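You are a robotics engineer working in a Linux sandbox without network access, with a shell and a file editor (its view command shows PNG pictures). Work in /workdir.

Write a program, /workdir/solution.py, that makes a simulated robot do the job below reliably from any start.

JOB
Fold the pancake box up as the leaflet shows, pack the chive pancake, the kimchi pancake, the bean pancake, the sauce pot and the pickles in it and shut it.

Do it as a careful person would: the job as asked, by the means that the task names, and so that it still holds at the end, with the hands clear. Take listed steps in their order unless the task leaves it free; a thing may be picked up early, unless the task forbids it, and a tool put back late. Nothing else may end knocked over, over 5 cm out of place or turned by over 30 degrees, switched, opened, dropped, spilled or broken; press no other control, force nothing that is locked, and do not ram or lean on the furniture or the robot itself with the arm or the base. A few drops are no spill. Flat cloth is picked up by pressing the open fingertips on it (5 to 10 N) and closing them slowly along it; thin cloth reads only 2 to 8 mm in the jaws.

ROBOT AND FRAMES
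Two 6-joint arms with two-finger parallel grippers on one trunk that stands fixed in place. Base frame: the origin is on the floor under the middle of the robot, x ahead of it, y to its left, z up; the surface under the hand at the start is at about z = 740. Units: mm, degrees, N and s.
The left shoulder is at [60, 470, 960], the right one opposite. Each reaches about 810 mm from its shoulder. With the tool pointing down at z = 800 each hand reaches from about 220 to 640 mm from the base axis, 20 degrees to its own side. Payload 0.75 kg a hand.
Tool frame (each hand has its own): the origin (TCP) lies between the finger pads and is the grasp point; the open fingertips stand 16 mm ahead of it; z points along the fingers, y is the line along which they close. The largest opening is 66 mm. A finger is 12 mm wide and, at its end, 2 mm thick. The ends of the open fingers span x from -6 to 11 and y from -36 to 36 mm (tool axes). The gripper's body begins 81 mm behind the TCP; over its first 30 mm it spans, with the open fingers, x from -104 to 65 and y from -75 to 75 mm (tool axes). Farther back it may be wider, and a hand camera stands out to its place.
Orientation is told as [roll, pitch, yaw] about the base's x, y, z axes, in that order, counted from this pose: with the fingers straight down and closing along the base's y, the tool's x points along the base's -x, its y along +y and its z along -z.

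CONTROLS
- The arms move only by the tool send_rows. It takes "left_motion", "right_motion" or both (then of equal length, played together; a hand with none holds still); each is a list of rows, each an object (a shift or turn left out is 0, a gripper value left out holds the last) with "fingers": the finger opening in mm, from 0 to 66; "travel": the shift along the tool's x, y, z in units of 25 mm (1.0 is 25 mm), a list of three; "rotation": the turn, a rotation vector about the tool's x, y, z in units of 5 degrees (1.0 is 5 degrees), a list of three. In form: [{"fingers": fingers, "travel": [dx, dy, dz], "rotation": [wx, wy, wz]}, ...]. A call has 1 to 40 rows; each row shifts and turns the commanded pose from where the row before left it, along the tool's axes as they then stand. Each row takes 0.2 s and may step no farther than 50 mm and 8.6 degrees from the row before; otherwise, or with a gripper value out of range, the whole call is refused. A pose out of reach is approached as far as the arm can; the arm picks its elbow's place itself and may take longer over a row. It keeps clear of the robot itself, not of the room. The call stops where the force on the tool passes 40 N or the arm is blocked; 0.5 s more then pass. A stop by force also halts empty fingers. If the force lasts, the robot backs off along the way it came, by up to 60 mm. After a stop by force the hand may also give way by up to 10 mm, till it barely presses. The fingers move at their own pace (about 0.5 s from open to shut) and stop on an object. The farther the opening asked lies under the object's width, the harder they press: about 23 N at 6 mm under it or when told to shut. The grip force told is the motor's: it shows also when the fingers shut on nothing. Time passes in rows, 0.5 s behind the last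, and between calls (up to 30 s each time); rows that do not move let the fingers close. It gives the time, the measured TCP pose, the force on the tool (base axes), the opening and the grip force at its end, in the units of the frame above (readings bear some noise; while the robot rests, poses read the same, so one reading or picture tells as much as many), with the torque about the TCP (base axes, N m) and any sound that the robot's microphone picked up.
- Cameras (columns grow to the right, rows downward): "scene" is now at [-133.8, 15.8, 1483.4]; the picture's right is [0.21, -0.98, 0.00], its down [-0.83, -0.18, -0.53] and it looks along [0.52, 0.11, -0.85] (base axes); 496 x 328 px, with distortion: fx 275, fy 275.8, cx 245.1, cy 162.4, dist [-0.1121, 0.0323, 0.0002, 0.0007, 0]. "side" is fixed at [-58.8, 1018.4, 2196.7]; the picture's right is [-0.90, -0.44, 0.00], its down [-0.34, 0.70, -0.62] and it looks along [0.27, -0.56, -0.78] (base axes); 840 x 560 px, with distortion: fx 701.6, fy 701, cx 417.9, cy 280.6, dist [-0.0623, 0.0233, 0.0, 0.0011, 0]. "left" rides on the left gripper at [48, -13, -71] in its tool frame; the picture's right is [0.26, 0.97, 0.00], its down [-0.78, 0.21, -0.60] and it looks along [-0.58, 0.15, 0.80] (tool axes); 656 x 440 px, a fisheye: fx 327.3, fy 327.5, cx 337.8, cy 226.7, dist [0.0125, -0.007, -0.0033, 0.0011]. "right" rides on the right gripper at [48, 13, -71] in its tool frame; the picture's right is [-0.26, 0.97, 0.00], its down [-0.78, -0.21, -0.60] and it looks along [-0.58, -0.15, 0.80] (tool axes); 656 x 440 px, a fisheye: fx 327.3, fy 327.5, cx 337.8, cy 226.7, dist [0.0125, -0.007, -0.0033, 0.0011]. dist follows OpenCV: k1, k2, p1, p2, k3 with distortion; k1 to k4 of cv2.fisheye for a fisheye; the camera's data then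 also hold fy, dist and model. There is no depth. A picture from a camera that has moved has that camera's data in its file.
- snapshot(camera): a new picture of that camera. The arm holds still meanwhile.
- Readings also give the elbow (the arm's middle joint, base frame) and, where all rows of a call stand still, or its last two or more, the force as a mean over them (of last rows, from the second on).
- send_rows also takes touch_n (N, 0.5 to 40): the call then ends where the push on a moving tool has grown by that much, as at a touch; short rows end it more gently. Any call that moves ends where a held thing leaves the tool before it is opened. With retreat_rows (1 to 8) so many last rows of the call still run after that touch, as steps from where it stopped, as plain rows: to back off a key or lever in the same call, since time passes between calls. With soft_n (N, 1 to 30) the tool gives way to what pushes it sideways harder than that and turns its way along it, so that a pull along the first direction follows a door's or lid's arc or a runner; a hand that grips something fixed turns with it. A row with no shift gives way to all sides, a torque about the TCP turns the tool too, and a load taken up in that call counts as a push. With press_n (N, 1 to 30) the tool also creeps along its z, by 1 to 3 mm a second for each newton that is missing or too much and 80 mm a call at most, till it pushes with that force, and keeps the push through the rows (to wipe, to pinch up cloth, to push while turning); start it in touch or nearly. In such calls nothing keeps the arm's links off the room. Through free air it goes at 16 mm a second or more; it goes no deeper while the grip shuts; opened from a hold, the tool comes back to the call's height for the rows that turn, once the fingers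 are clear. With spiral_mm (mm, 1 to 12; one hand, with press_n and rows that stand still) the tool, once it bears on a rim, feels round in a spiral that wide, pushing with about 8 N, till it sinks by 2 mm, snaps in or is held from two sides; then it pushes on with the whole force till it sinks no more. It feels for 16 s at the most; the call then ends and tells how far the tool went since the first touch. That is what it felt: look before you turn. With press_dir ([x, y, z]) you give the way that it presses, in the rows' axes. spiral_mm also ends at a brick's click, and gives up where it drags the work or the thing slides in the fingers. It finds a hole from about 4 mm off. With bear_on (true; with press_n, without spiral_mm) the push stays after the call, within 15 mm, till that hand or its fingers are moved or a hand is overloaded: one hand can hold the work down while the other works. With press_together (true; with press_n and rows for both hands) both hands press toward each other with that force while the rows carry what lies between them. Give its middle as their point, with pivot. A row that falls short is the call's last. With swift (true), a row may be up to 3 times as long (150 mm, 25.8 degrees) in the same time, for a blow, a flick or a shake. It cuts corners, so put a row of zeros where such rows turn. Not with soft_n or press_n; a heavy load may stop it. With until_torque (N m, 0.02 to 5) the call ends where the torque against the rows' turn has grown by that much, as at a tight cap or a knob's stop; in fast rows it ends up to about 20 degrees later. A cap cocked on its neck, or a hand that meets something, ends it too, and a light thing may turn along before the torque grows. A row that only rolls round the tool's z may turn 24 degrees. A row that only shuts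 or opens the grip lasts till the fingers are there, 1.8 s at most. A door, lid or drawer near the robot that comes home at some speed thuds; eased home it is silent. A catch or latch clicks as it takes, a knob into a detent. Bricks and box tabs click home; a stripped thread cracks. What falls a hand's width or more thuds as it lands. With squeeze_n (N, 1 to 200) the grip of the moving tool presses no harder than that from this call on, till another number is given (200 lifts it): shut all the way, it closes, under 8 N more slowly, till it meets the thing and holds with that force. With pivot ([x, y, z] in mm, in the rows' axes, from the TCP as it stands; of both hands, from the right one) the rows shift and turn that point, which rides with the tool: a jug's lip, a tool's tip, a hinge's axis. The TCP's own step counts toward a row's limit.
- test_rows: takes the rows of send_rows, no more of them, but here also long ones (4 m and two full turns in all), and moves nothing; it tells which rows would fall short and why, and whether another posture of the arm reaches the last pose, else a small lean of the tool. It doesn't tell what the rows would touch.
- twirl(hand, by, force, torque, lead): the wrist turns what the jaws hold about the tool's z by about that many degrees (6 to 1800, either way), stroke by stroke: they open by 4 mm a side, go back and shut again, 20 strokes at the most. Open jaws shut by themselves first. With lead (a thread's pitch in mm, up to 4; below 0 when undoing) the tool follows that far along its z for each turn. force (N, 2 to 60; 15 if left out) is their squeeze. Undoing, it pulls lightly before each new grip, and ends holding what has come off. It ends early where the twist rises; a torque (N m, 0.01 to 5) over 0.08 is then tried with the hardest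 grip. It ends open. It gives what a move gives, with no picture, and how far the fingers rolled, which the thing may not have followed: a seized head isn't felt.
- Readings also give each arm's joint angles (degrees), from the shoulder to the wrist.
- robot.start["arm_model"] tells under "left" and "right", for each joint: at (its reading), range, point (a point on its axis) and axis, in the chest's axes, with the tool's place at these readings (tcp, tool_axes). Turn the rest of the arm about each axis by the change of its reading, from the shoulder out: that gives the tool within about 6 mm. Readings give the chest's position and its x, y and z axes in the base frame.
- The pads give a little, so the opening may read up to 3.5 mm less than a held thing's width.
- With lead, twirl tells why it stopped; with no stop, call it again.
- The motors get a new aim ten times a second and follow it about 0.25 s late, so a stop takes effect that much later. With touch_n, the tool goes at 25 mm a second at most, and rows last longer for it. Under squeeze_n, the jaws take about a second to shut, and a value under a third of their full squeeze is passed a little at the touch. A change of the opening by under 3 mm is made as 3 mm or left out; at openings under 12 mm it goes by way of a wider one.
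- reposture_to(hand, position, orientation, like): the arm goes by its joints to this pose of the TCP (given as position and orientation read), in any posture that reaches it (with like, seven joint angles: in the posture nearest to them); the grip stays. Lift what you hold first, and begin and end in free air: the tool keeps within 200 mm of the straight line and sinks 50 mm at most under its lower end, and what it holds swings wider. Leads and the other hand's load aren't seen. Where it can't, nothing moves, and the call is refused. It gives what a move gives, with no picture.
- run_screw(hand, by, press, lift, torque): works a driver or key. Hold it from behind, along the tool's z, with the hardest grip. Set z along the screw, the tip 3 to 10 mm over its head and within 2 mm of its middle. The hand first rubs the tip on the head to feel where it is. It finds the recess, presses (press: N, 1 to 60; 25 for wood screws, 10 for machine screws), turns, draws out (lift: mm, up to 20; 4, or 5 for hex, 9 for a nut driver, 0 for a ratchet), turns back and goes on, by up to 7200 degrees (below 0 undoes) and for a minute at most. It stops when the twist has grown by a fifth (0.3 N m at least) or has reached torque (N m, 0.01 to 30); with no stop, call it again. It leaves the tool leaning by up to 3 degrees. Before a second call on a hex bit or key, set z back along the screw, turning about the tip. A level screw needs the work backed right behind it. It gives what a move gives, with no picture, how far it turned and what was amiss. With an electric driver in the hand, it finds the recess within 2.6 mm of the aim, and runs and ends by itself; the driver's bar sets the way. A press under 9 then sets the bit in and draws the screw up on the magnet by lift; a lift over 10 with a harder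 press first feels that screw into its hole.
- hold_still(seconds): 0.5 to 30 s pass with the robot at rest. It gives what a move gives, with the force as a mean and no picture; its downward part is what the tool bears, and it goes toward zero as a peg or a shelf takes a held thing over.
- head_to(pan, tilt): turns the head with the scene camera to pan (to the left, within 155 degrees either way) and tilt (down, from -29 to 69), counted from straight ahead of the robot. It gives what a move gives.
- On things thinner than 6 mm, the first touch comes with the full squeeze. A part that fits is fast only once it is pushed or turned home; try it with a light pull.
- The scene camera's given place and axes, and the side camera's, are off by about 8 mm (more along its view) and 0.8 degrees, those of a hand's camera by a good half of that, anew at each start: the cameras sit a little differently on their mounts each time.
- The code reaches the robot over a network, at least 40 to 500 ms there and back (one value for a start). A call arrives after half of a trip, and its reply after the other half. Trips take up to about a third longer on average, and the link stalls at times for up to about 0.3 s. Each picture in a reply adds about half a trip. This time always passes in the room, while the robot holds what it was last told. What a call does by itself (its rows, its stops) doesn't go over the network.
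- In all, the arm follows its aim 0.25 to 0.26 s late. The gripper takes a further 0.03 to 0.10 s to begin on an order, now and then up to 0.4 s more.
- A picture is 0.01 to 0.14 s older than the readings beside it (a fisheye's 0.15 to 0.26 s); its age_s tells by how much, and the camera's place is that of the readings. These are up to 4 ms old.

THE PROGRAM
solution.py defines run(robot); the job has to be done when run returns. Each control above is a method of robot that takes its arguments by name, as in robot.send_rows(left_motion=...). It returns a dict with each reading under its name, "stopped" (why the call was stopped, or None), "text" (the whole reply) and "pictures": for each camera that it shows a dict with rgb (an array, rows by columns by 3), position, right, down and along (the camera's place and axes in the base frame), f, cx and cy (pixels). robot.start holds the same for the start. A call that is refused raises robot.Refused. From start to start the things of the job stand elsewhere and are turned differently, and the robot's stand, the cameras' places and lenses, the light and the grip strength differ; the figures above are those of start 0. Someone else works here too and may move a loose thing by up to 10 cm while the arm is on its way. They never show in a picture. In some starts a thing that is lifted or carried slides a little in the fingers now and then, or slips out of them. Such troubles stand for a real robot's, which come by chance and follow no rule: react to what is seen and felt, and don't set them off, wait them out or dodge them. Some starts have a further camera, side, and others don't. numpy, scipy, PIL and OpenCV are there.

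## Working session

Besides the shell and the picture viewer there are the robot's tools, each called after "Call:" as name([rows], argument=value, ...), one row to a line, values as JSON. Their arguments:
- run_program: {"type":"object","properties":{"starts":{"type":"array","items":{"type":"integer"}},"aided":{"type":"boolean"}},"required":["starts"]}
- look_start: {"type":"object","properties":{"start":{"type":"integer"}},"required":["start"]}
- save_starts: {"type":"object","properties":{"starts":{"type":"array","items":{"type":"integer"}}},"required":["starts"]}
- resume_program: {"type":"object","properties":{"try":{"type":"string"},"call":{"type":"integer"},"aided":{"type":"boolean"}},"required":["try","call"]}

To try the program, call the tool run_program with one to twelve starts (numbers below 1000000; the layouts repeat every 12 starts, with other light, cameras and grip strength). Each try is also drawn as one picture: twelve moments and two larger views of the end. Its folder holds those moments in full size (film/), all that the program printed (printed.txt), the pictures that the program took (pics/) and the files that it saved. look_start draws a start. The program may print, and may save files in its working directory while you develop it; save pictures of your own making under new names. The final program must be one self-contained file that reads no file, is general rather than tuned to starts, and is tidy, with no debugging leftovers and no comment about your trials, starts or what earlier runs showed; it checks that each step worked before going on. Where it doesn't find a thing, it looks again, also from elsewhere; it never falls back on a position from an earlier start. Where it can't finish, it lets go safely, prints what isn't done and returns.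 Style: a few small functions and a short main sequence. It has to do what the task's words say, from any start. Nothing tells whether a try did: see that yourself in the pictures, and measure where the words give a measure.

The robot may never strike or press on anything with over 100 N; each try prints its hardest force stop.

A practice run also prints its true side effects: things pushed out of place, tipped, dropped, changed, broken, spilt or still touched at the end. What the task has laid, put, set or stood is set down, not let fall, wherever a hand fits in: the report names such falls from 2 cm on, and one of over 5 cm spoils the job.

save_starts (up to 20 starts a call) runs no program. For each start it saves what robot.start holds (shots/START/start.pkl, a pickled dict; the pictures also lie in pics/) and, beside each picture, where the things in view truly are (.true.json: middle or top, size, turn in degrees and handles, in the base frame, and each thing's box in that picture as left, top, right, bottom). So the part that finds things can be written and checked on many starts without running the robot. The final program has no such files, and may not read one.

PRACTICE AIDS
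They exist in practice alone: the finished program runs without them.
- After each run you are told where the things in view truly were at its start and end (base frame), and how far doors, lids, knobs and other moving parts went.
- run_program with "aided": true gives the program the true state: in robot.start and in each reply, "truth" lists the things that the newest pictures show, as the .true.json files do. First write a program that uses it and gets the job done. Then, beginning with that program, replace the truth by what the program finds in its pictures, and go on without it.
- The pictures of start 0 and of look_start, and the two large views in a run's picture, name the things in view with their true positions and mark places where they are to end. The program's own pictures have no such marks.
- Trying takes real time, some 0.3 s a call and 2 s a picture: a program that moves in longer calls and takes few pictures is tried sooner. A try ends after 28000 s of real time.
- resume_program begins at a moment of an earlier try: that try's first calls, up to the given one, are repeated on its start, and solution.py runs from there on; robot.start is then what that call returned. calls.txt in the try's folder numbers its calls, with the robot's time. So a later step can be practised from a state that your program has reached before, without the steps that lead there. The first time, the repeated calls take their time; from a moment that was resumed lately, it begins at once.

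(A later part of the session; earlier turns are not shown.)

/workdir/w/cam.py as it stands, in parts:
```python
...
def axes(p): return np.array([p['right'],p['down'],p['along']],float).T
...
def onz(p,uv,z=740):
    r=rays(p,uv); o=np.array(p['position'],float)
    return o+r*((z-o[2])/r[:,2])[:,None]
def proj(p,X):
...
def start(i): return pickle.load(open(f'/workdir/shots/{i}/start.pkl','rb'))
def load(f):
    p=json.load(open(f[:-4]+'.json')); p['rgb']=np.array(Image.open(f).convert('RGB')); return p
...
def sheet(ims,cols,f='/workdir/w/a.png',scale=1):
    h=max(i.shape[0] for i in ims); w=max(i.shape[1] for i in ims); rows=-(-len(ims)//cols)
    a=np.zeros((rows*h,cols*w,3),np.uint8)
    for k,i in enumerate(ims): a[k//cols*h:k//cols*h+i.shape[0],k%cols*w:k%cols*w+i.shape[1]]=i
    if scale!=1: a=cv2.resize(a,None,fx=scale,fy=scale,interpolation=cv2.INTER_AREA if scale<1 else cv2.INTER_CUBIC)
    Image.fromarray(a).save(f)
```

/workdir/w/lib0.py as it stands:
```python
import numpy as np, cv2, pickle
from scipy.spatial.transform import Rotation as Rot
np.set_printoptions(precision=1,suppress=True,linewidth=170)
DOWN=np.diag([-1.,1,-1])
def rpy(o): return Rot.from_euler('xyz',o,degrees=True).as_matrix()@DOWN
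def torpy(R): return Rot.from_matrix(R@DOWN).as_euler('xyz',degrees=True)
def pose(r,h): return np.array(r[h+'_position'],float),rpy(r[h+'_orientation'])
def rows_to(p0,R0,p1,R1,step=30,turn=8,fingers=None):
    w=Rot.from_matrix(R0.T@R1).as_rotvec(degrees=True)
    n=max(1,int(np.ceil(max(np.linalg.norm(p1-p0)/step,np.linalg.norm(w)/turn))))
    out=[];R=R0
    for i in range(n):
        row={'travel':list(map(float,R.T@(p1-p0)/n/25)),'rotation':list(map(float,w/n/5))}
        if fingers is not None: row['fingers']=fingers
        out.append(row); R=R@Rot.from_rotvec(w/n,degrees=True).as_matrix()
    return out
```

View /workdir/w/a.png

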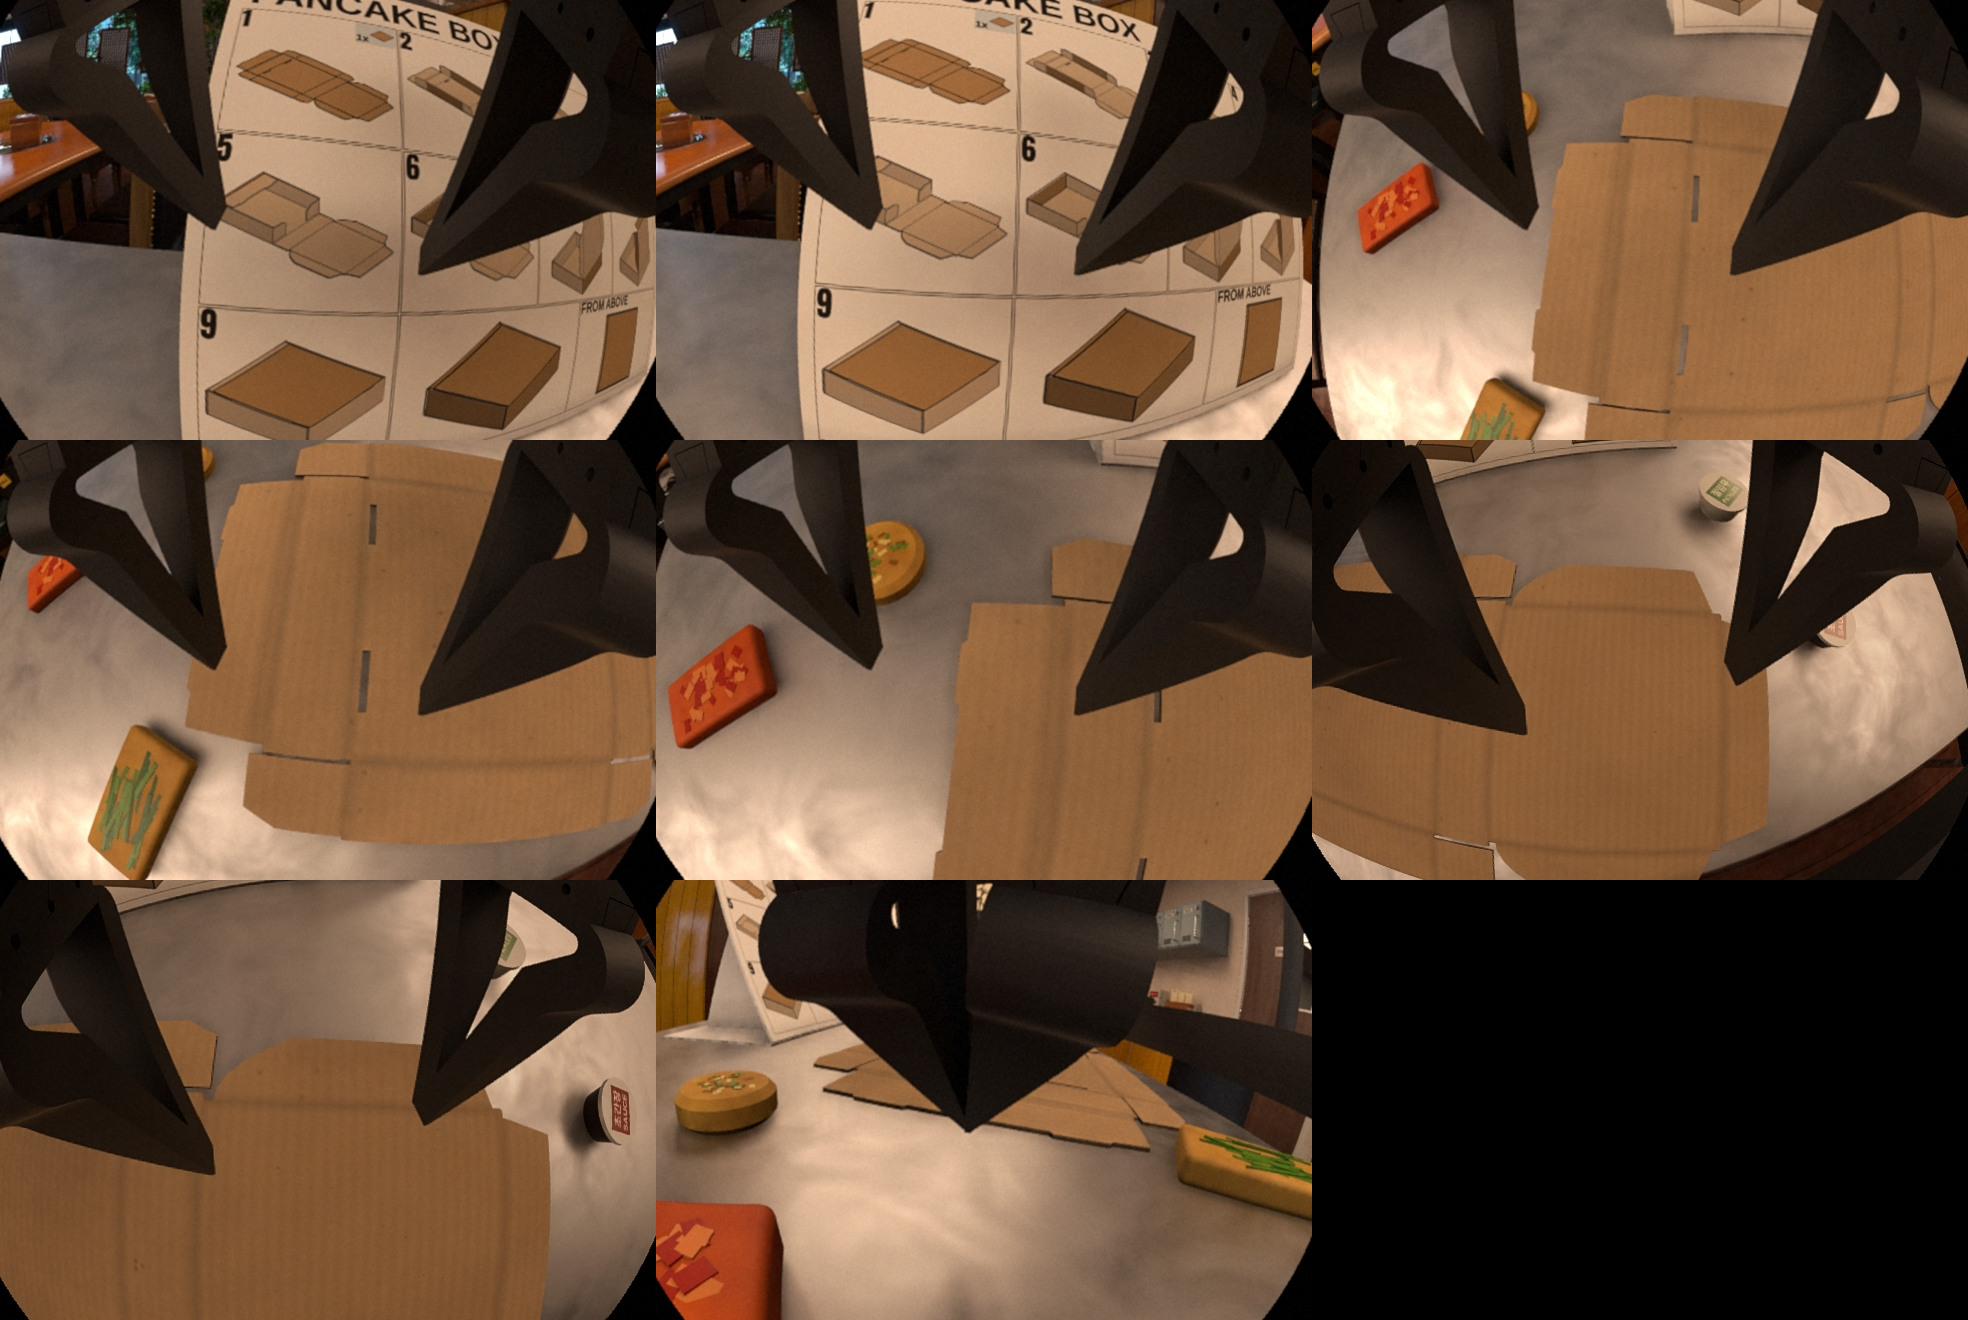

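View /workdir/w/b.png

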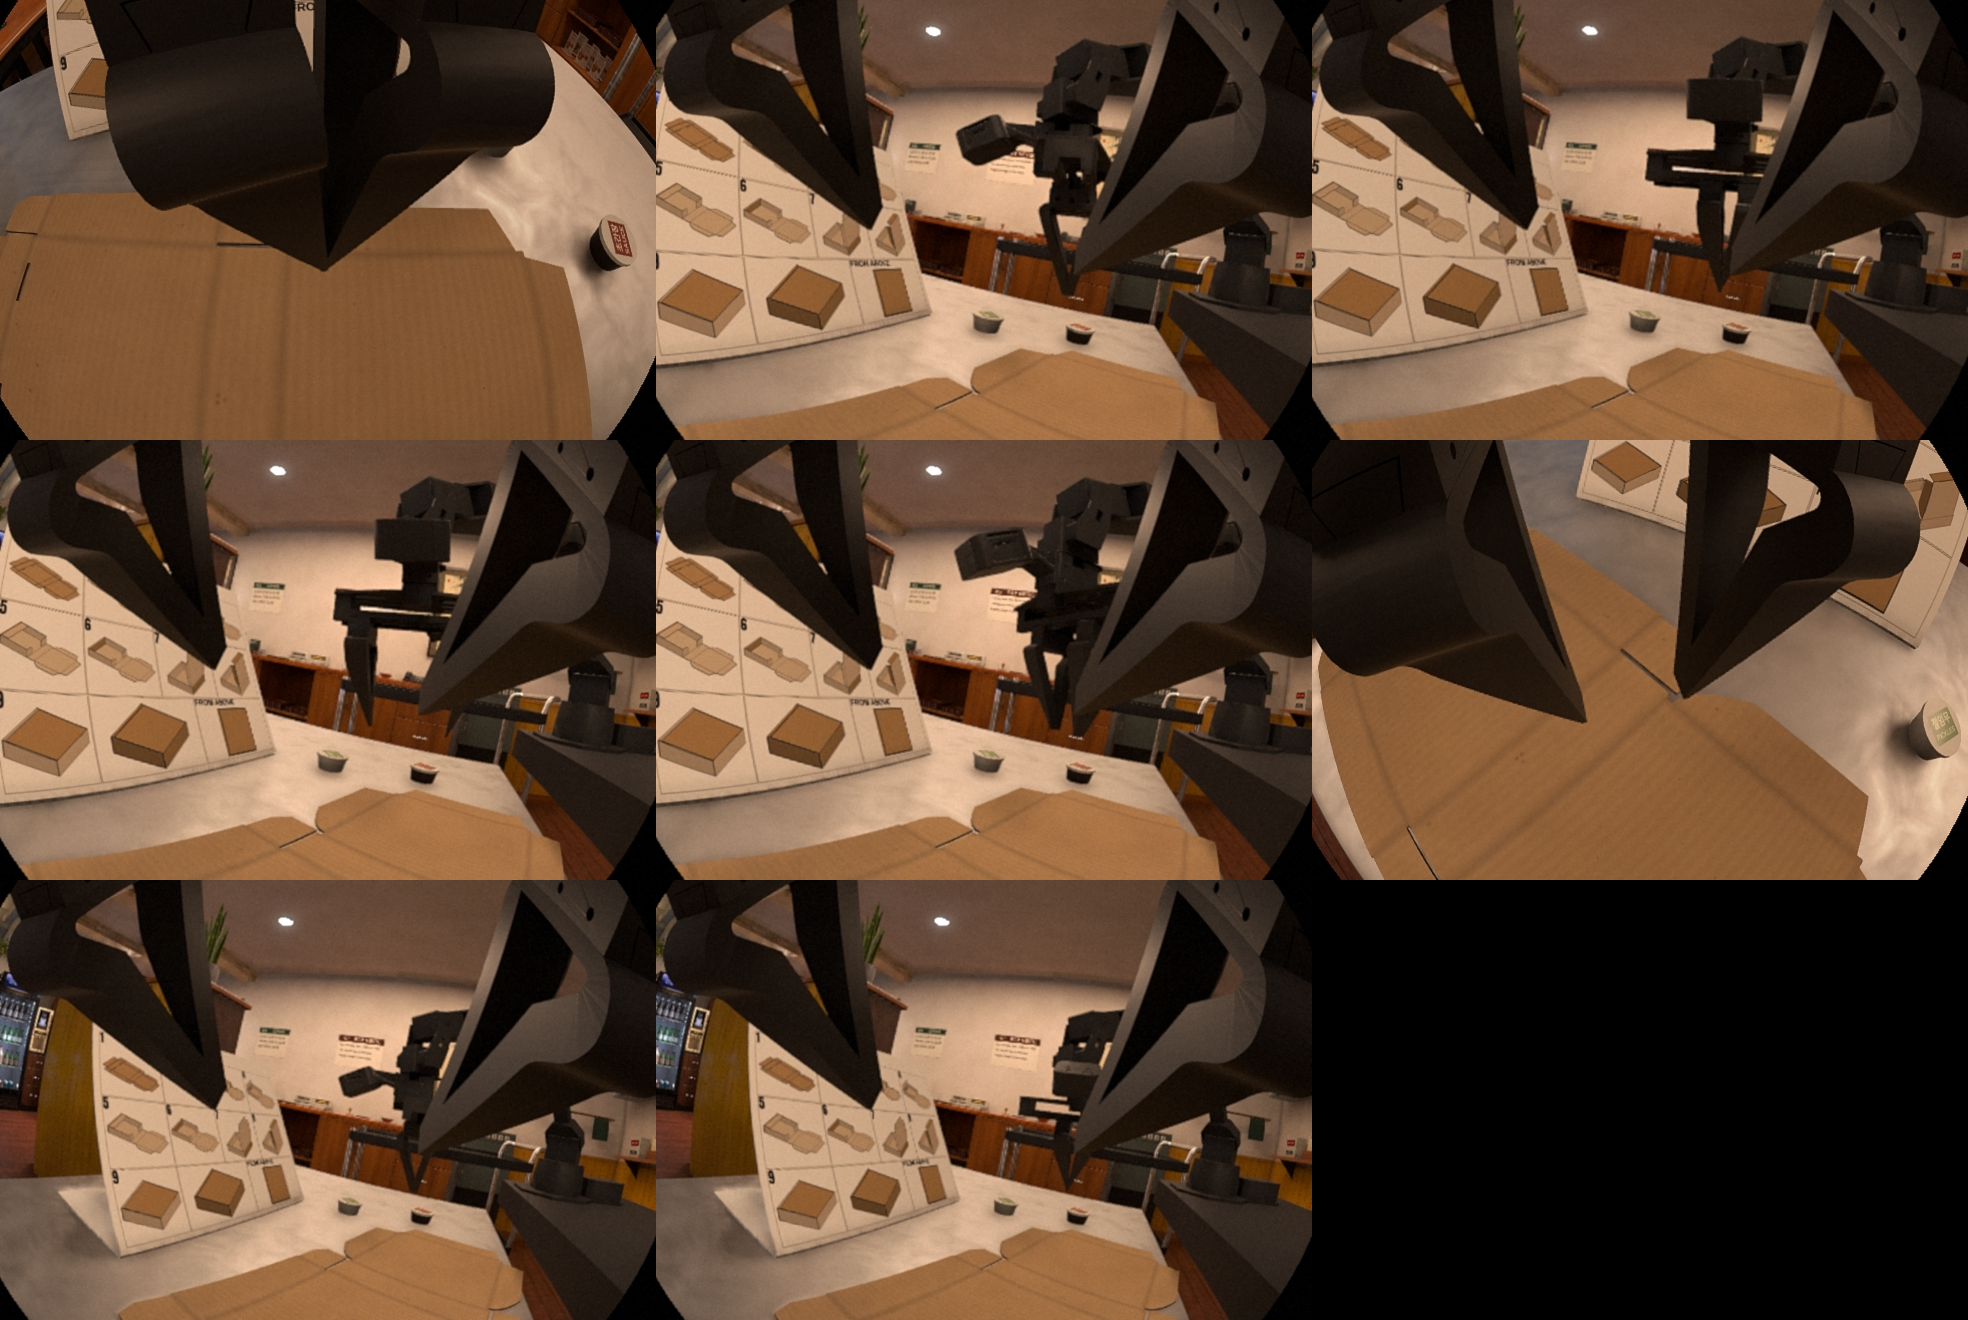

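```bash
cd /workdir/w; cat > fit0.py <<'E'
from cam import *
from scipy.spatial.transform import Rotation as Rot
from scipy.optimize import least_squares
from scipy.ndimage import map_coordinates, gaussian_filter1d
def inbox(p,c,yaw):
    R=Rot.from_euler('z',yaw,degrees=True).as_matrix(); q=dict(p)
    q['position']=(np.array(p['position'])-c)@R
    for k in('right','down','along'): q[k]=np.array(p[k])@R
    return q
def moved(p,x):
    R=Rot.from_rotvec(x[3:],degrees=True).as_matrix(); q=dict(p); q['position']=p['position']+x[:3]
    for k in('right','down','along'): q[k]=R@p[k]
    return q
CR=[((s*101.5,-90),(s*101.5,90)) for s in(1,-1)]+[((s*97,155),(s*97,320)) for s in(1,-1)]+[((-90,y),(90,y)) for y in(-96.5,96.5,144.7,328,-148)]+[((s*108,y),(s*143,y)) for s in(1,-1) for y in(-93.3,93.3)]
def fit(p):
    g=cv2.GaussianBlur(p['rgb'][...,0].astype(np.float32),(0,0),1)
    P=[];N=[];T=[]
    for a,b in CR:
        a=np.array(a);b=np.array(b);L=np.linalg.norm(b-a);t=(b-a)/L
        for s in np.arange(4,L,8): P.append([*(a+t*s),3]);N.append([-t[1],t[0],0]);T.append([*t,0])
    P,N,T=map(np.array,(P,N,T)); x=np.zeros(6)
    for w in(22,14,8,4,3):
        q=moved(p,x); s=np.arange(-w-6,w+6.01,.25)
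        pr=0
        for k in np.arange(-4,4.1,1):
            uv=proj(q,(P[:,None]+k*T[:,None]+s[None,:,None]*N[:,None]))
            pr=pr+map_coordinates(g,uv.T[::-1],order=1).reshape(len(P),-1)/9
        pr=np.log(gaussian_filter1d(pr,3,axis=1)+1)
        l,m,r=pr[:,:-48],pr[:,24:-24],pr[:,48:]
        sc=(l+r)/2-m-abs(l-r); sc[(m<4.3)|(sc>0.3)]=0
        k=sc.argmax(1); ok=sc.max(1)>0.05
        uv=proj(q,P+s[24:-24][k,None]*N)[ok]
        f=lambda x:np.r_[((onz(moved(p,x),uv,3)-P[ok])*N[ok]).sum(1),x/30]
        x=least_squares(f,x,loss='cauchy',f_scale=w/8).x
    print(ok.sum(),x,np.median(abs(f(x))).round(2))
    return moved(p,x)
def rect(q,x0,x1,y0,y1,k=3,z=3):
    Y,X=np.meshgrid(np.arange(y0,y1,1/k),np.arange(x0,x1,1/k))
    uv=proj(q,np.stack([X,Y,X*0+z],-1)).reshape(*X.shape,2).astype(np.float32)
    return cv2.remap(q['rgb'],uv[...,0],uv[...,1],cv2.INTER_CUBIC)
def grid(im,x0,x1,y0,y1,k,st=10):
    im=im.copy()
    for x in range(int(np.ceil(x0/st))*st,x1,st):
        for y in range(int(np.ceil(y0/st))*st,y1,st): cv2.circle(im,(int((y-y0)*k),int((x-x0)*k)),1 if x%50 or y%50 else 3,(0,0,255),-1)
        cv2.putText(im,str(x),(0,int((x-x0)*k)+4),0,.4,(0,255,0))
    for y in range(int(np.ceil(y0/st))*st,y1,st): cv2.putText(im,str(y),(int((y-y0)*k)-12,12),0,.35,(0,255,0))
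    return im
if __name__=='__main__':
    D='../runs/003_start0/pics/'; c=np.array([394,90,740.])
    Q={n:fit(inbox(load(D+n+'.png'),c,166.05)) for n in('010_left','012_left','017_right','020_right')}
    pickle.dump(Q,open('Q.pkl','wb'))
    a=(20,160,-215,-70,5); b=(-160,-20,85,375,5)
    A=grid(rect(Q['012_left'],*a),*a); a=(-160,-20,-215,-70,5); A2=grid(rect(Q['010_left'],*a),*a); B=grid(rect(Q['017_right'],*b),*b)
    sheet([np.hstack([A,A2]),B[:450]],1)
    Image.open('a.png').crop((0,0,1450,1150)).save('a.png')
E
python3 fit0.py
```

```text
84 [ 8.8 -3.2  4.4  0.9 -1.  -1.3] 0.47
65 [10.4 -2.5  3.9  0.8 -0.6 -0.9] 0.46
99 [-2.1  2.9  7.8 -1.5 -2.5  1.2] 0.32
52 [-9.9  3.5  5.7 -1.5 -4.2  1. ] 0.27
```

View /workdir/w/a.png

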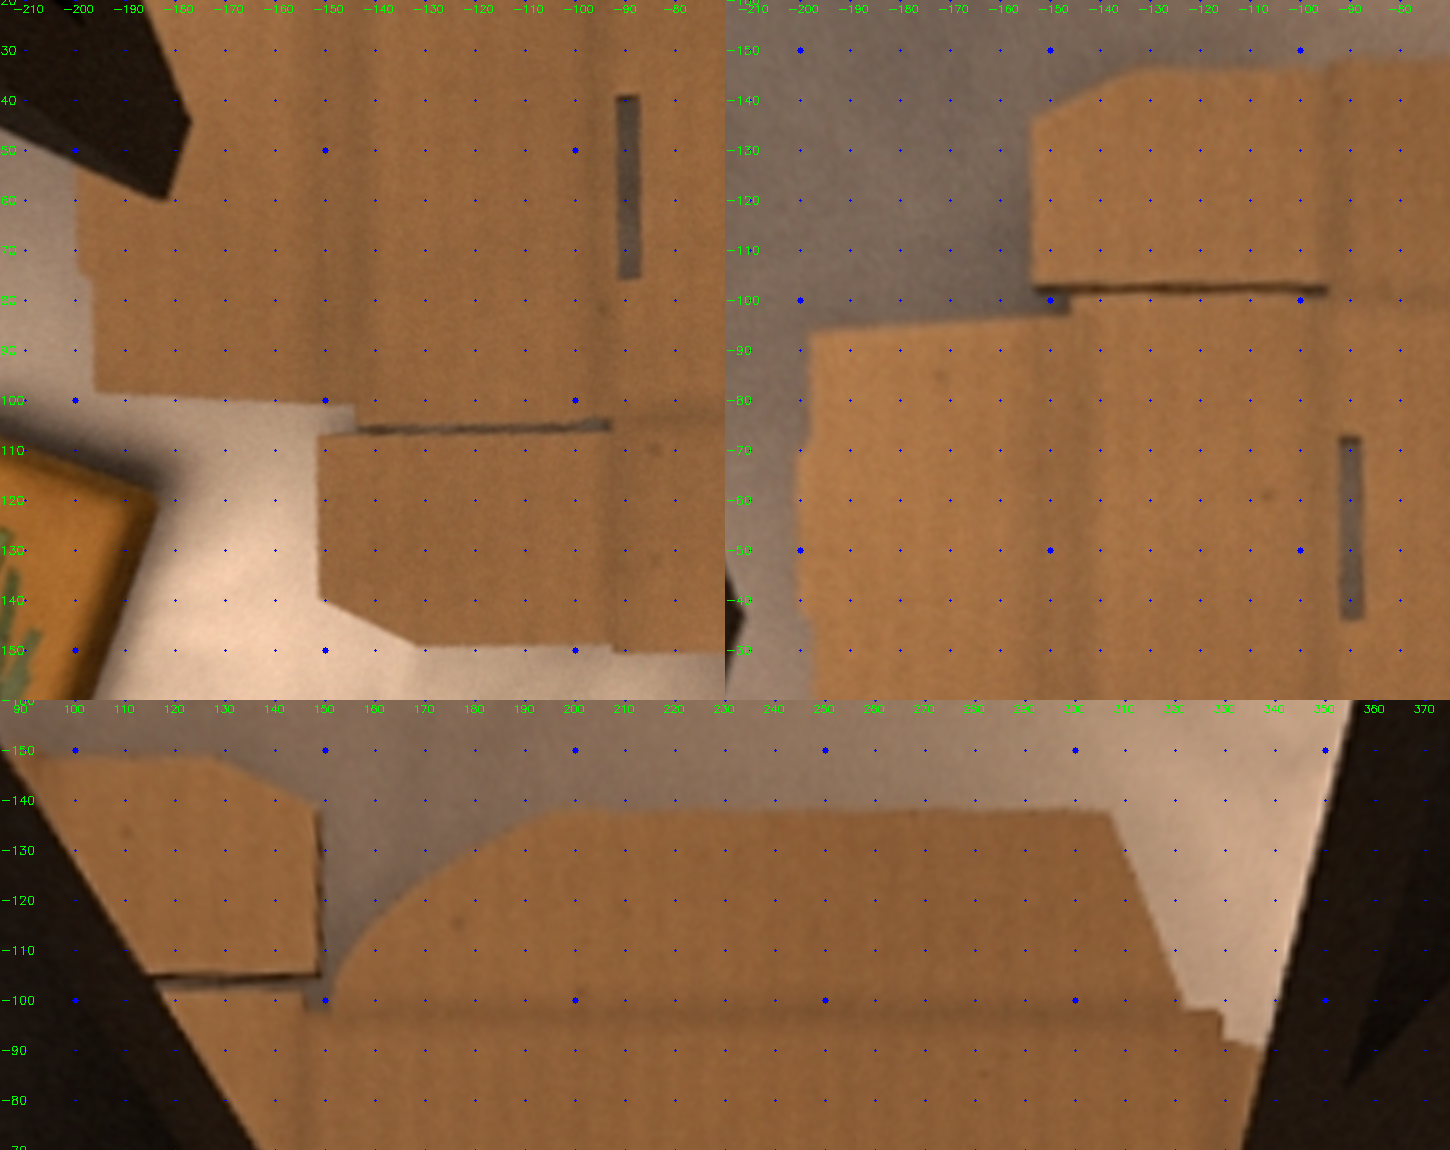

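```bash
cd /workdir/w; cat > fing.py <<'E'
from cam import *
from lib0 import *
def intool(p,r,h):
    t,R=pose(r,h); q=dict(p); q['position']=(np.array(p['position'])-t)@R
    for k in('right','down','along'): q[k]=np.array(p[k])@R
    return q
def plane(q,y,k=6):
    Z,X=np.meshgrid(np.arange(-75,25,1/k),np.arange(-40,40,1/k))
    uv=proj(q,np.stack([X,X*0+y,Z],-1)).reshape(*X.shape,2).astype(np.float32)
    im=cv2.remap(q['rgb'],uv[...,0],uv[...,1],cv2.INTER_CUBIC)
    im=(255*(im/255.)**.55).astype(np.uint8)
    for x in range(-40,40,10):
        for z in range(-70,25,10): cv2.circle(im,((z+75)*k,(x+40)*k),3 if x==z==0 else 1,(0,0,255),-1)
    return im
if __name__=='__main__':
    ims=[]
    for i in (0,7):
        s=start(i); q=intool(s['pictures']['right'],s,'right'); print(q['position'],axes(q).T.round(3).tolist(),q['f'],s['right_opening'])
        ims+=[plane(q,33),plane(q,-33)]
    for i in range(12):
        s=start(i)
        for h in('left','right'):
            q=intool(s['pictures'][h],s,h); print(i,q['position'],q['along'].round(3).tolist(),q['f'],q['rgb'].shape,end=' ')
        print()
    sheet(ims,2)
E
python3 fing.py
```

```text
[ 48.9  13.2 -69.6] [[-0.254, 0.967, -0.0], [-0.776, -0.204, -0.597], [-0.578, -0.152, 0.802]] 327.3 65.9
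[ 49.2  13.  -69.5] [[-0.257, 0.966, 0.001], [-0.776, -0.206, -0.596], [-0.576, -0.154, 0.803]] 327.3 65.9
0 [ 48.2 -12.8 -72.2] [-0.576, 0.154, 0.803] 327.3 (440, 656, 3) 0 [ 48.9  13.2 -69.6] [-0.578, -0.152, 0.802] 327.3 (440, 656, 3) 
1 [ 48.3 -13.  -72.3] [-0.576, 0.155, 0.803] 327.3 (440, 656, 3) 1 [ 49.1  13.  -69.6] [-0.577, -0.153, 0.803] 327.3 (440, 656, 3) 
2 [ 48.1 -13.2 -72.3] [-0.578, 0.152, 0.802] 327.3 (440, 656, 3) 2 [ 49.7  12.9 -69.4] [-0.576, -0.153, 0.803] 327.3 (440, 656, 3) 
3 [ 48.1 -13.  -72.2] [-0.577, 0.152, 0.802] 327.3 (440, 656, 3) 3 [ 49.2  12.8 -69.7] [-0.577, -0.153, 0.802] 327.3 (440, 656, 3) 
4 [ 48.5 -12.6 -71.9] [-0.578, 0.153, 0.801] 327.3 (440, 656, 3) 4 [ 49.1  13.1 -69.5] [-0.578, -0.153, 0.802] 327.3 (440, 656, 3) 
5 [ 48.1 -12.6 -72.3] [-0.576, 0.153, 0.803] 327.3 (440, 656, 3) 5 [ 49.2  12.9 -69.9] [-0.577, -0.15, 0.803] 327.3 (440, 656, 3) 
6 [ 48.5 -13.2 -72.1] [-0.577, 0.153, 0.802] 327.3 (440, 656, 3) 6 [ 49.1  13.2 -70. ] [-0.578, -0.153, 0.802] 327.3 (440, 656, 3) 
7 [ 48.1 -13.1 -72.1] [-0.576, 0.153, 0.803] 327.3 (440, 656, 3) 7 [ 49.2  13.  -69.5] [-0.576, -0.154, 0.803] 327.3 (440, 656, 3) 
8 [ 48.4 -13.  -72.1] [-0.576, 0.151, 0.804] 327.3 (440, 656, 3) 8 [ 49.2  12.8 -69.6] [-0.576, -0.153, 0.803] 327.3 (440, 656, 3) 
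9 [ 48.2 -12.8 -72.2] [-0.578, 0.153, 0.802] 327.3 (440, 656, 3) 9 [ 49.   13.1 -69.7] [-0.578, -0.154, 0.802] 327.3 (440, 656, 3) 
10 [ 48.1 -13.4 -72.5] [-0.576, 0.154, 0.803] 327.3 (440, 656, 3) 10 [ 49.   12.9 -69.6] [-0.577, -0.153, 0.802] 327.3 (440, 656, 3) 
11 [ 48.4 -13.  -72. ] [-0.577, 0.153, 0.802] 327.3 (440, 656, 3) 11 [ 48.2  12.9 -69.1] [-0.577, -0.153, 0.802] 327.3 (440, 656, 3) 
```

View /workdir/w/a.png

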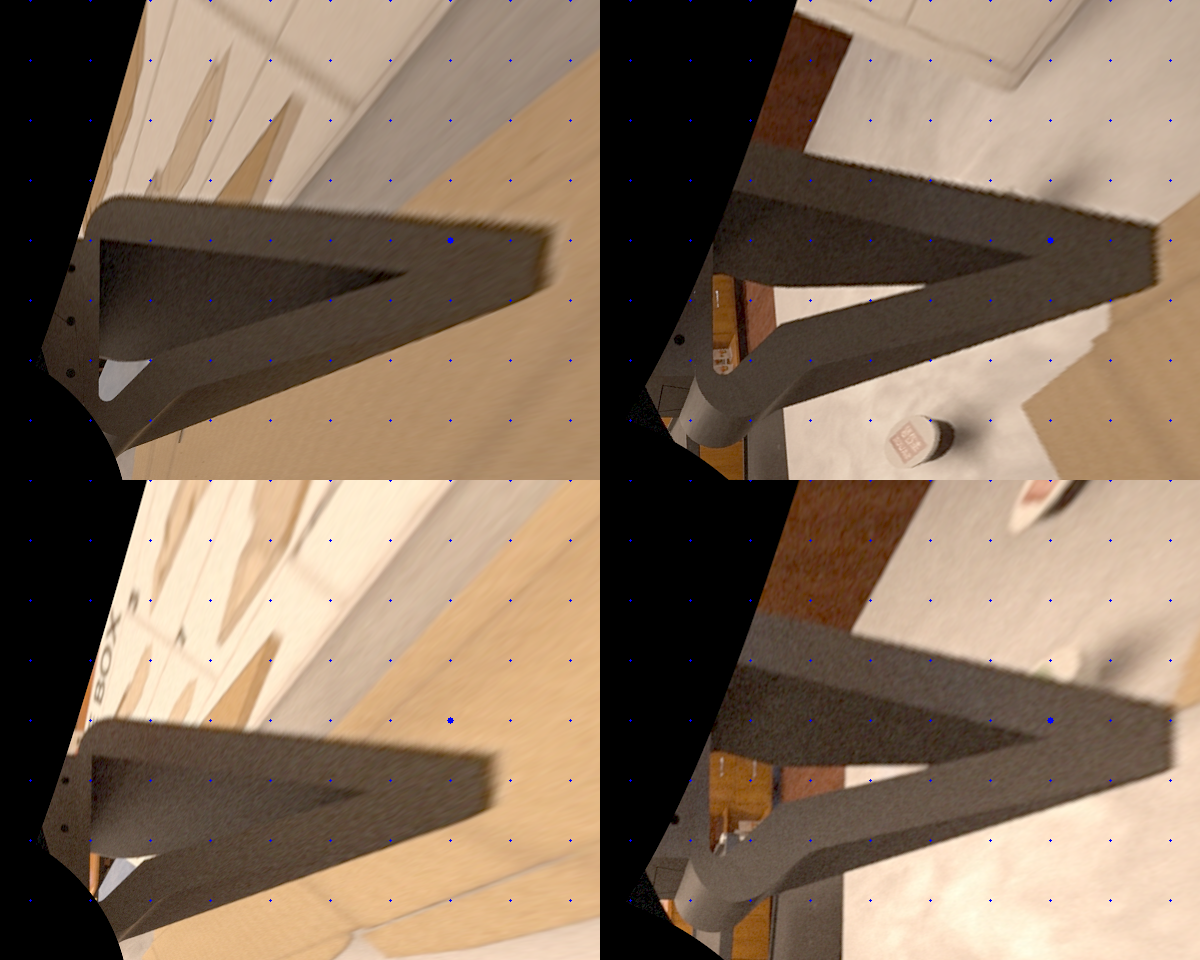

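```bash
cd /workdir
cat > w/base.py <<'E'
import numpy as np, cv2, pickle
from scipy.spatial.transform import Rotation as Rot
np.set_printoptions(precision=1,suppress=True,linewidth=190)
DOWN=np.diag([-1.,1,-1])
SH={'left':np.array([60,470,960.]),'right':np.array([60,-470,960.])}
TIP=np.array([2.5,0,16.])
def rpy(o): return Rot.from_euler('xyz',o,degrees=True).as_matrix()@DOWN
def torpy(R): return Rot.from_matrix(R@DOWN).as_euler('xyz',degrees=True)
def rot(ax,a): return Rot.from_euler(ax,a,degrees=True).as_matrix()
def pose(r,h): return np.array(r[h+'_position'],float),rpy(r[h+'_orientation'])
def aim(head,lean,yaw):
    """fingers point `lean` off straight down toward compass `head`; `yaw` is the spin before leaning"""
    return rot('z',head)@rot('y',-lean)@rot('z',yaw-head)@DOWN
def ik(h,p,R):
    w=p-199.7*R[:,2]-SH[h]; d=np.linalg.norm(w); a=np.degrees(np.arctan2(w[1],w[0]))
    dd=min(d,605.5); el=np.degrees(np.arccos(w[2]/d))
    up=el-np.degrees(np.arccos((305.9**2+dd*dd-300**2)/(2*305.9*dd)))
    fo=el+np.degrees(np.arccos((300**2+dd*dd-305.9**2)/(2*300*dd)))
    M=(rot('z',a)@rot('y',fo)).T@R
    q4,q5,q6=Rot.from_matrix(M).as_euler('ZYZ',degrees=True)
    return d,np.array([a,up-11.3,fo-up+11.3,q4,q5,q6])
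SHORT=lambda n:n.replace('pancake box','').strip().replace('right ','R').replace('left ','L').replace(' ','') or 'box'
class Rig:
    def __init__(s,robot):
        s.robot=robot; s.r=robot.start; s.log=[s.r]; s.truth={}; s.note(s.r)
        s.cmd={h:pose(s.r,h) for h in SH}
    def note(s,r):
        s.fresh=set()
        for t in r.get('truth',[]): s.truth[SHORT(t['name'])]=t; s.fresh.add(SHORT(t['name']))
    def tip(s,h):
        p,R=pose(s.r,h); return p+R@TIP
    def rows(s,h,way,step,turn):
        out=[];p0,R0=s.cmd[h]
        for w in way:
            t1,R1=np.array(w[0],float),w[1]; f=w[2] if len(w)>2 else None
            t0=p0+R0@TIP; v=Rot.from_matrix(R0.T@R1).as_rotvec(degrees=True)
            n=max(1,int(np.ceil(max(np.linalg.norm(t1-t0)/step,np.linalg.norm(v)/turn))))
            for i in range(1,n+1):
                R=R0@Rot.from_rotvec(v/n,degrees=True).as_matrix(); p=t0+(t1-t0)*i/n-R@TIP
                row={'travel':(R0.T@(p-p0)/25).tolist(),'rotation':(v/n/5).tolist()}
                if f is not None: row['fingers']=float(f)
                out.append(row); p0,R0=p,R
            d,q=ik(h,p0,R0)
            if d>600 or q[4]>124 or abs(q[5])>173 or q[1]>69: print('  REACH',h,t1,round(d),q)
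        s.cmd[h]=(p0,R0); return out
    def go(s,step=30,turn=8,left=None,right=None,**k):
        rows={h:s.rows(h,w,step,turn) for h,w in(('left',left),('right',right)) if w}
        n=max(map(len,rows.values()))
        for h in rows: rows[h]+=[{}]*(n-len(rows[h]))
        for i in range(0,n,40):
            s.r=s.robot.send_rows(**{h+'_motion':v[i:i+40] for h,v in rows.items()},**k); s.note(s.r)
            s.r['cmd']=dict(s.cmd) if i+40>=n else None; s.log.append(s.r)
            if s.r['stopped'] or not s.r['text'].startswith('t:'):
                print('  STOP',s.r['stopped'],s.r['text'].split('t:')[0])
            if s.r['stopped']:
                for h in rows: s.cmd[h]=pose(s.r,h)
                break
        return s.r
    def snap(s,c):
        r=s.robot.snapshot(camera=c); s.note(r); s.log.append({**s.r,**r}); return r['pictures'][c]
    def frame(s):
        b=s.truth['box']; s.c=np.array([*b['centre'][:2],740.]); s.yaw=b['yaw']; s.B=rot('z',s.yaw)
    def W(s,x,y,z): return s.c+s.B@[x,y,z]
    def say(s,tag,h,*names):
        p,R=s.cmd[h]; b=s.truth['box']
        print(f"{s.r['t']:.0f} {tag} {h[0]} cmd",(p+R@TIP-s.c)@s.B,'at',(s.tip(h)-s.c)@s.B,'F',(np.array(s.r[h+'_force'])@s.B).round(),'box',*[int(v) for v in (*b['centre'],b['yaw'],b['tilt'])],*[f"{n}={s.truth[n]['now']:.0f}" for n in names if n in s.fresh])
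    def save(s): pickle.dump(s.log,open('log.pkl','wb'))
def run(robot):
    g=Rig(robot)
    try: main(g)
    finally: g.save()
E
cat > w/e1.py <<'E'
def main(g):
    g.frame(); W=g.W; Y=g.yaw
    RL=aim(-60,28,-60); RR=aim(Y-90,35,Y-180)
    g.go(left=[(W(0,200,60),RL,0)],right=[(W(0,385,120),RR,0),(W(0,385,30),RR,0)])
    for z in (15,5,-5,-15):
        g.go(left=[(W(0,200,z),RL,0)],step=10); g.say('hold','left')
    for z in (10,5,0,-5,-10):
        g.go(right=[(W(0,385,z),RR,0)],step=10); g.say('down','right')
    g.snap('right'); g.snap('left')
    N=('lidflap','lid','backwall')
    for y,z in ((375,-10),(368,-10),(362,-10),(356,-10),(352,-5),(352,0),(352,5),(352,10),(350,15),(345,22),(335,25),(328,25)):
        g.go(right=[(W(0,y,z),RR,0)],step=4); g.say('in','right',*N)
    g.snap('left')
    for y,z in ((370,30),(315,20),(370,40),(305,10),(305,70),(370,70),(370,20),(300,15),(300,0),(300,80)):
        g.go(right=[(W(0,y,z),RR,0)],step=8); g.say('in','right',*N)
    g.snap('left')
    for i in range(2):
        g.r=g.robot.hold_still(seconds=10); g.note(g.r); g.say('wait','right',*N)
E
cat w/base.py w/e1.py > solution.py
```

```text
(no output)
```

Call:
run_program(starts=[0], aided=true)

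```text
start 0: the program ran to its end; ended at 82 s after 38 calls; force stops 4, the hardest at 58 N; side effects: none; picture: runs/004_start0/film.png
truly, at the start (base frame, mm): pancake box middle [394.0, 90.0, 741.0], turned 166.0 degrees; chive pancake middle [299.0, 345.0, 748.0], turned -34.0 degrees; pancake box inside top [394.0, 88.0, 743.0], turned 166.0 degrees; kimchi pancake middle [505.0, 437.0, 748.0], turned 110.0 degrees; bean pancake middle [571.0, 309.0, 748.0], turned 143.0 degrees; sauce pot middle [379.0, -353.0, 752.0], turned -25.0 degrees; pickles middle [524.0, -291.0, 752.0], turned -49.0 degrees; pancake box lid middle [337.0, -140.0, 741.0], turned to 0.0 degrees (shut 90.0, open 0.0); pancake box back wall middle [365.0, -28.0, 741.0], turned to -0.0 degrees (shut 90.0, open 0.0); pancake box right lid wing middle [224.0, -115.0, 741.0], turned to 0.0 degrees (shut 90.0, open 0.0); pancake box right back ear middle [243.0, 3.0, 741.0], turned to 0.0 degrees (shut 90.0, open 0.0); pancake box left lid wing middle [448.0, -171.0, 741.0], turned to 0.0 degrees (shut 90.0, open 0.0); pancake box left back ear middle [487.0, -58.0, 741.0], turned to 0.0 degrees (shut 90.0, open 0.0); pancake box inner wall middle [437.0, 259.0, 741.0], turned to 0.0 degrees (shut 90.0, open 0.0); pancake box lid flap middle [310.0, -247.0, 741.0], turned to 0.0 degrees (shut 90.0, open 0.0); pancake box wall top middle [430.0, 233.0, 741.0], turned to -0.0 degrees (shut 90.0, open 0.0)
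truly, at the end (base frame, mm): pancake box middle [407.0, 104.0, 742.0], turned 166.0 degrees; chive pancake middle [299.0, 345.0, 748.0], turned -34.0 degrees; pancake box inside top [407.0, 102.0, 743.0], turned 166.0 degrees; kimchi pancake middle [505.0, 437.0, 748.0], turned 110.0 degrees; bean pancake middle [571.0, 309.0, 748.0], turned 143.0 degrees; sauce pot middle [379.0, -353.0, 752.0], turned -25.0 degrees; pickles middle [524.0, -291.0, 752.0], turned -49.0 degrees; pancake box lid middle [350.0, -125.0, 741.0], turned to 0.0 degrees (shut 90.0, open 0.0); pancake box back wall middle [378.0, -13.0, 741.0], turned to 0.0 degrees (shut 90.0, open 0.0); pancake box lid flap middle [324.0, -233.0, 742.0], turned to 0.0 degrees (shut 90.0, open 0.0); pancake box left lid wing middle [462.0, -156.0, 742.0], turned to 0.1 degrees (shut 90.0, open 0.0); pancake box right lid wing middle [237.0, -101.0, 742.0], turned to 0.1 degrees (shut 90.0, open 0.0); pancake box left back ear middle [500.0, -43.0, 742.0], turned to 0.0 degrees (shut 90.0, open 0.0); pancake box right back ear middle [257.0, 17.0, 742.0], turned to 0.0 degrees (shut 90.0, open 0.0); pancake box left side middle [529.0, 74.0, 742.0], turned to 0.0 degrees (shut 90.0, open 0.0); pancake box right side middle [285.0, 134.0, 742.0], turned to 0.0 degrees (shut 90.0, open 0.0)
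truly, parts that move: pancake box lid turns from 90 (shut) to 0 (open) degrees: 0 at the start, 0 to 0 on the way, 0 at the end; pancake box back wall turns from 90 (shut) to 0 (open) degrees: -0 at the start, -0 to -0 on the way, 0 at the end; pancake box right lid wing turns from 90 (shut) to 0 (open) degrees: 0 at the start, 0 to 0.1 on the way, 0.1 at the end; pancake box right back ear turns from 90 (shut) to 0 (open) degrees: 0 at the start, 0 to 0 on the way, 0 at the end; pancake box left lid wing turns from 90 (shut) to 0 (open) degrees: 0 at the start, 0 to 0.1 on the way, 0.1 at the end; pancake box left back ear turns from 90 (shut) to 0 (open) degrees: 0 at the start, 0 to 0 on the way, 0 at the end; pancake box inner wall turns from 90 (shut) to 0 (open) degrees: 0 at the start, 0 to 0 on the way, 0 at the end; pancake box lid flap turns from 90 (shut) to 0 (open) degrees: 0 at the start, 0 to 0 on the way, 0 at the end
 the stop); the commanded pose is now the measured one 
23 in r cmd [ -0.6 379.4  -2.9] at [ -0.6 379.4  -2.9] F [2. 4. 7.] box 399 80 741 166 0 lidflap=0 lid=0 backwall=-0
26 in r cmd [ -0. 352.  -5.] at [  1.3 354.   -1.8] F [3. 2. 3.] box 407 104 742 166 0 lidflap=0 lid=0 backwall=-0
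27 in r cmd [ -0. 352.   0.] at [  4.2 355.6  -2.6] F [ 1. -0. -4.] box 407 104 742 166 0 lidflap=0 lid=0 backwall=0
28 in r cmd [ -0. 352.   5.] at [  3.4 354.8   2.1] F [-1. -1. -6.] box 407 104 742 166 0 lidflap=0 lid=0 backwall=0
30 in r cmd [ -0. 352.  10.] at [  2.2 354.1   7.6] F [-1. -1. -6.] box 407 104 742 166 0 lidflap=0 lid=0 backwall=0
31 in r cmd [  0. 350.  15.] at [  2.5 352.6  12. ] F [-2. -1. -5.] box 407 104 742 166 0 lidflap=0 lid=0 backwall=0
32 in r cmd [  0. 345.  22.] at [  4.2 349.9  17.7] F [ 0.  0. -5.] box 407 104 742 166 0 lidflap=0 lid=0 backwall=0
34 in r cmd [  0. 335.  25.] at [  4.7 340.1  20.1] F [-0.  1. -6.] box 407 104 742 166 0 lidflap=0 lid=0 backwall=0
35 in r cmd [  0. 328.  25.] at [  3.8 333.2  22.4] F [-0. -0. -3.] box 407 104 742 166 0 lidflap=0 lid=0 backwall=0
38 in r cmd [  0. 370.  30.] at [  1.  371.3  27.2] F [-4. -2. -6.] box 407 104 742 166 0 lidflap=0 lid=0 backwall=0
40 in r cmd [  0. 315.  20.] at [  2.1 318.3  21.7] F [3. 4. 3.] box 407 104 742 166 0 lidflap=0 lid=0 backwall=0
42 in r cmd [  0. 370.  40.] at [  0.6 371.8  38.1] F [-3. -3. -5.] box 407 104 742 166 0 lidflap=0 lid=0 backwall=0
45 in r cmd [  0. 305.  10.] at [  1.6 308.3  12. ] F [2. 3. 4.] box 407 104 742 166 0 lidflap=0 lid=0 backwall=0
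48 in r cmd [  0. 305.  70.] at [  1.9 310.5  64.1] F [-1. -1. -4.] box 407 104 742 166 0 lidflap=0 lid=0 backwall=0
50 in r cmd [  0. 370.  70.] at [  0.3 370.1  67.3] F [-4. -3. -4.] box 407 104 742 166 0 lidflap=0 lid=0 backwall=0
53 in r cmd [  0. 370.  20.] at [ -0.7 370.3  22.1] F [1. 1. 3.] box 407 104 742 166 0 lidflap=0 lid=0 backwall=0
55 in r cmd [  0. 300.  15.] at [  1.7 302.5  16.1] F [3. 4. 3.] box 407 104 742 166 0 lidflap=0 lid=0 backwall=0
57 in r cmd [  0. 300.   0.] at [  0.7 303.4   0.9] F [3. 2. 3.] box 407 104 742 166 0 lidflap=0 lid=0 backwall=0
60 in r cmd [  0. 300.  80.] at [  2.4 304.1  73.5] F [-0. -1. -4.] box 407 104 742 166 0 lidflap=0 lid=0 backwall=0
71 wait r cmd [  0. 300.  80.] at [  2.5 304.2  73.5] F [-3. -2. -4.] box 407 104 742 166 0 lidflap=0 lid=0 backwall=0
82 wait r cmd [  0. 300.  80.] at [  2.5 304.2  73.5] F [-0. -1. -3.] box 407 104 742 166 0 lidflap=0 lid=0 backwall=0
```

```bash
cd /workdir; head -22 runs/004_start0/printed.txt | cut -c1-330
```

```text
6 hold l cmd [  0. 200.  15.] at [ -1.9 195.8  14.6] F [ 3. -5.  3.] box 394 90 741 166 0
7 hold l cmd [  0. 200.   5.] at [ -2.5 196.6   9.2] F [ 7. -7.  8.] box 395 88 742 166 0
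8 hold l cmd [  0. 200.  -5.] at [ -5.5 200.2   9.3] F [ 8. -8. 15.] box 397 84 742 166 0
9 hold l cmd [  0. 200. -15.] at [ -8.3 203.7   9.5] F [ 8. -9. 20.] box 398 80 742 166 0
11 down r cmd [ -0. 385.  10.] at [  0.2 382.9  12.9] F [2. 2. 4.] box 398 80 742 166 0
12 down r cmd [ -0. 385.   5.] at [  1.1 383.    7.8] F [3. 2. 3.] box 398 80 742 166 0
13 down r cmd [ -0. 385.   0.] at [  0.6 382.9   2.8] F [2. 1. 5.] box 398 80 742 166 0
14 down r cmd [ -0. 385.  -5.] at [  1.  382.1  -2.1] F [3. 2. 4.] box 398 80 742 166 0
15 down r cmd [ -0. 385. -10.] at [  0.7 381.7  -3. ] F [ 9. 15. 27.] box 399 80 742 166 0
  STOP stopped in row 3 (right hand): the force on the tool passed its limit at 49 N (the readings are from after the stop); the commanded pose is now the measured one 
18 in r cmd [  1.  381.7  -2.7] at [  1.  381.7  -2.7] F [2. 3. 6.] box 399 80 742 166 0 lidflap=0 lid=0 backwall=-0
  STOP stopped in row 4 (right hand): the force on the tool passed its limit at 53 N (the readings are from after the stop); the commanded pose is now the measured one 
20 in r cmd [  0.9 381.7  -2.8] at [  0.9 381.7  -2.8] F [2. 5. 6.] box 399 80 742 166 0 lidflap=0 lid=0 backwall=-0
  STOP stopped in row 5 (right hand): the force on the tool passed its limit at 55 N (the readings are from after the stop); the commanded pose is now the measured one 
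21 in r cmd [  0.3 380.6  -2.8] at [  0.3 380.6  -2.8] F [1. 4. 7.] box 399 80 742 166 0 lidflap=0 lid=0 backwall=-0
  STOP stopped in row 5 (right hand): the force on the tool passed its limit at 58 N (the readings are from after the stop); the commanded pose is now the measured one 
23 in r cmd [ -0.6 379.4  -2.9] at [ -0.6 379.4  -2.9] F [2. 4. 7.] box 399 80 741 166 0 lidflap=0 lid=0 backwall=-0
26 in r cmd [ -0. 352.  -5.] at [  1.3 354.   -1.8] F [3. 2. 3.] box 407 104 742 166 0 lidflap=0 lid=0 backwall=-0
27 in r cmd [ -0. 352.   0.] at [  4.2 355.6  -2.6] F [ 1. -0. -4.] box 407 104 742 166 0 lidflap=0 lid=0 backwall=0
28 in r cmd [ -0. 352.   5.] at [  3.4 354.8   2.1] F [-1. -1. -6.] box 407 104 742 166 0 lidflap=0 lid=0 backwall=0
30 in r cmd [ -0. 352.  10.] at [  2.2 354.1   7.6] F [-1. -1. -6.] box 407 104 742 166 0 lidflap=0 lid=0 backwall=0
31 in r cmd [  0. 350.  15.] at [  2.5 352.6  12. ] F [-2. -1. -5.] box 407 104 742 166 0 lidflap=0 lid=0 backwall=0
```

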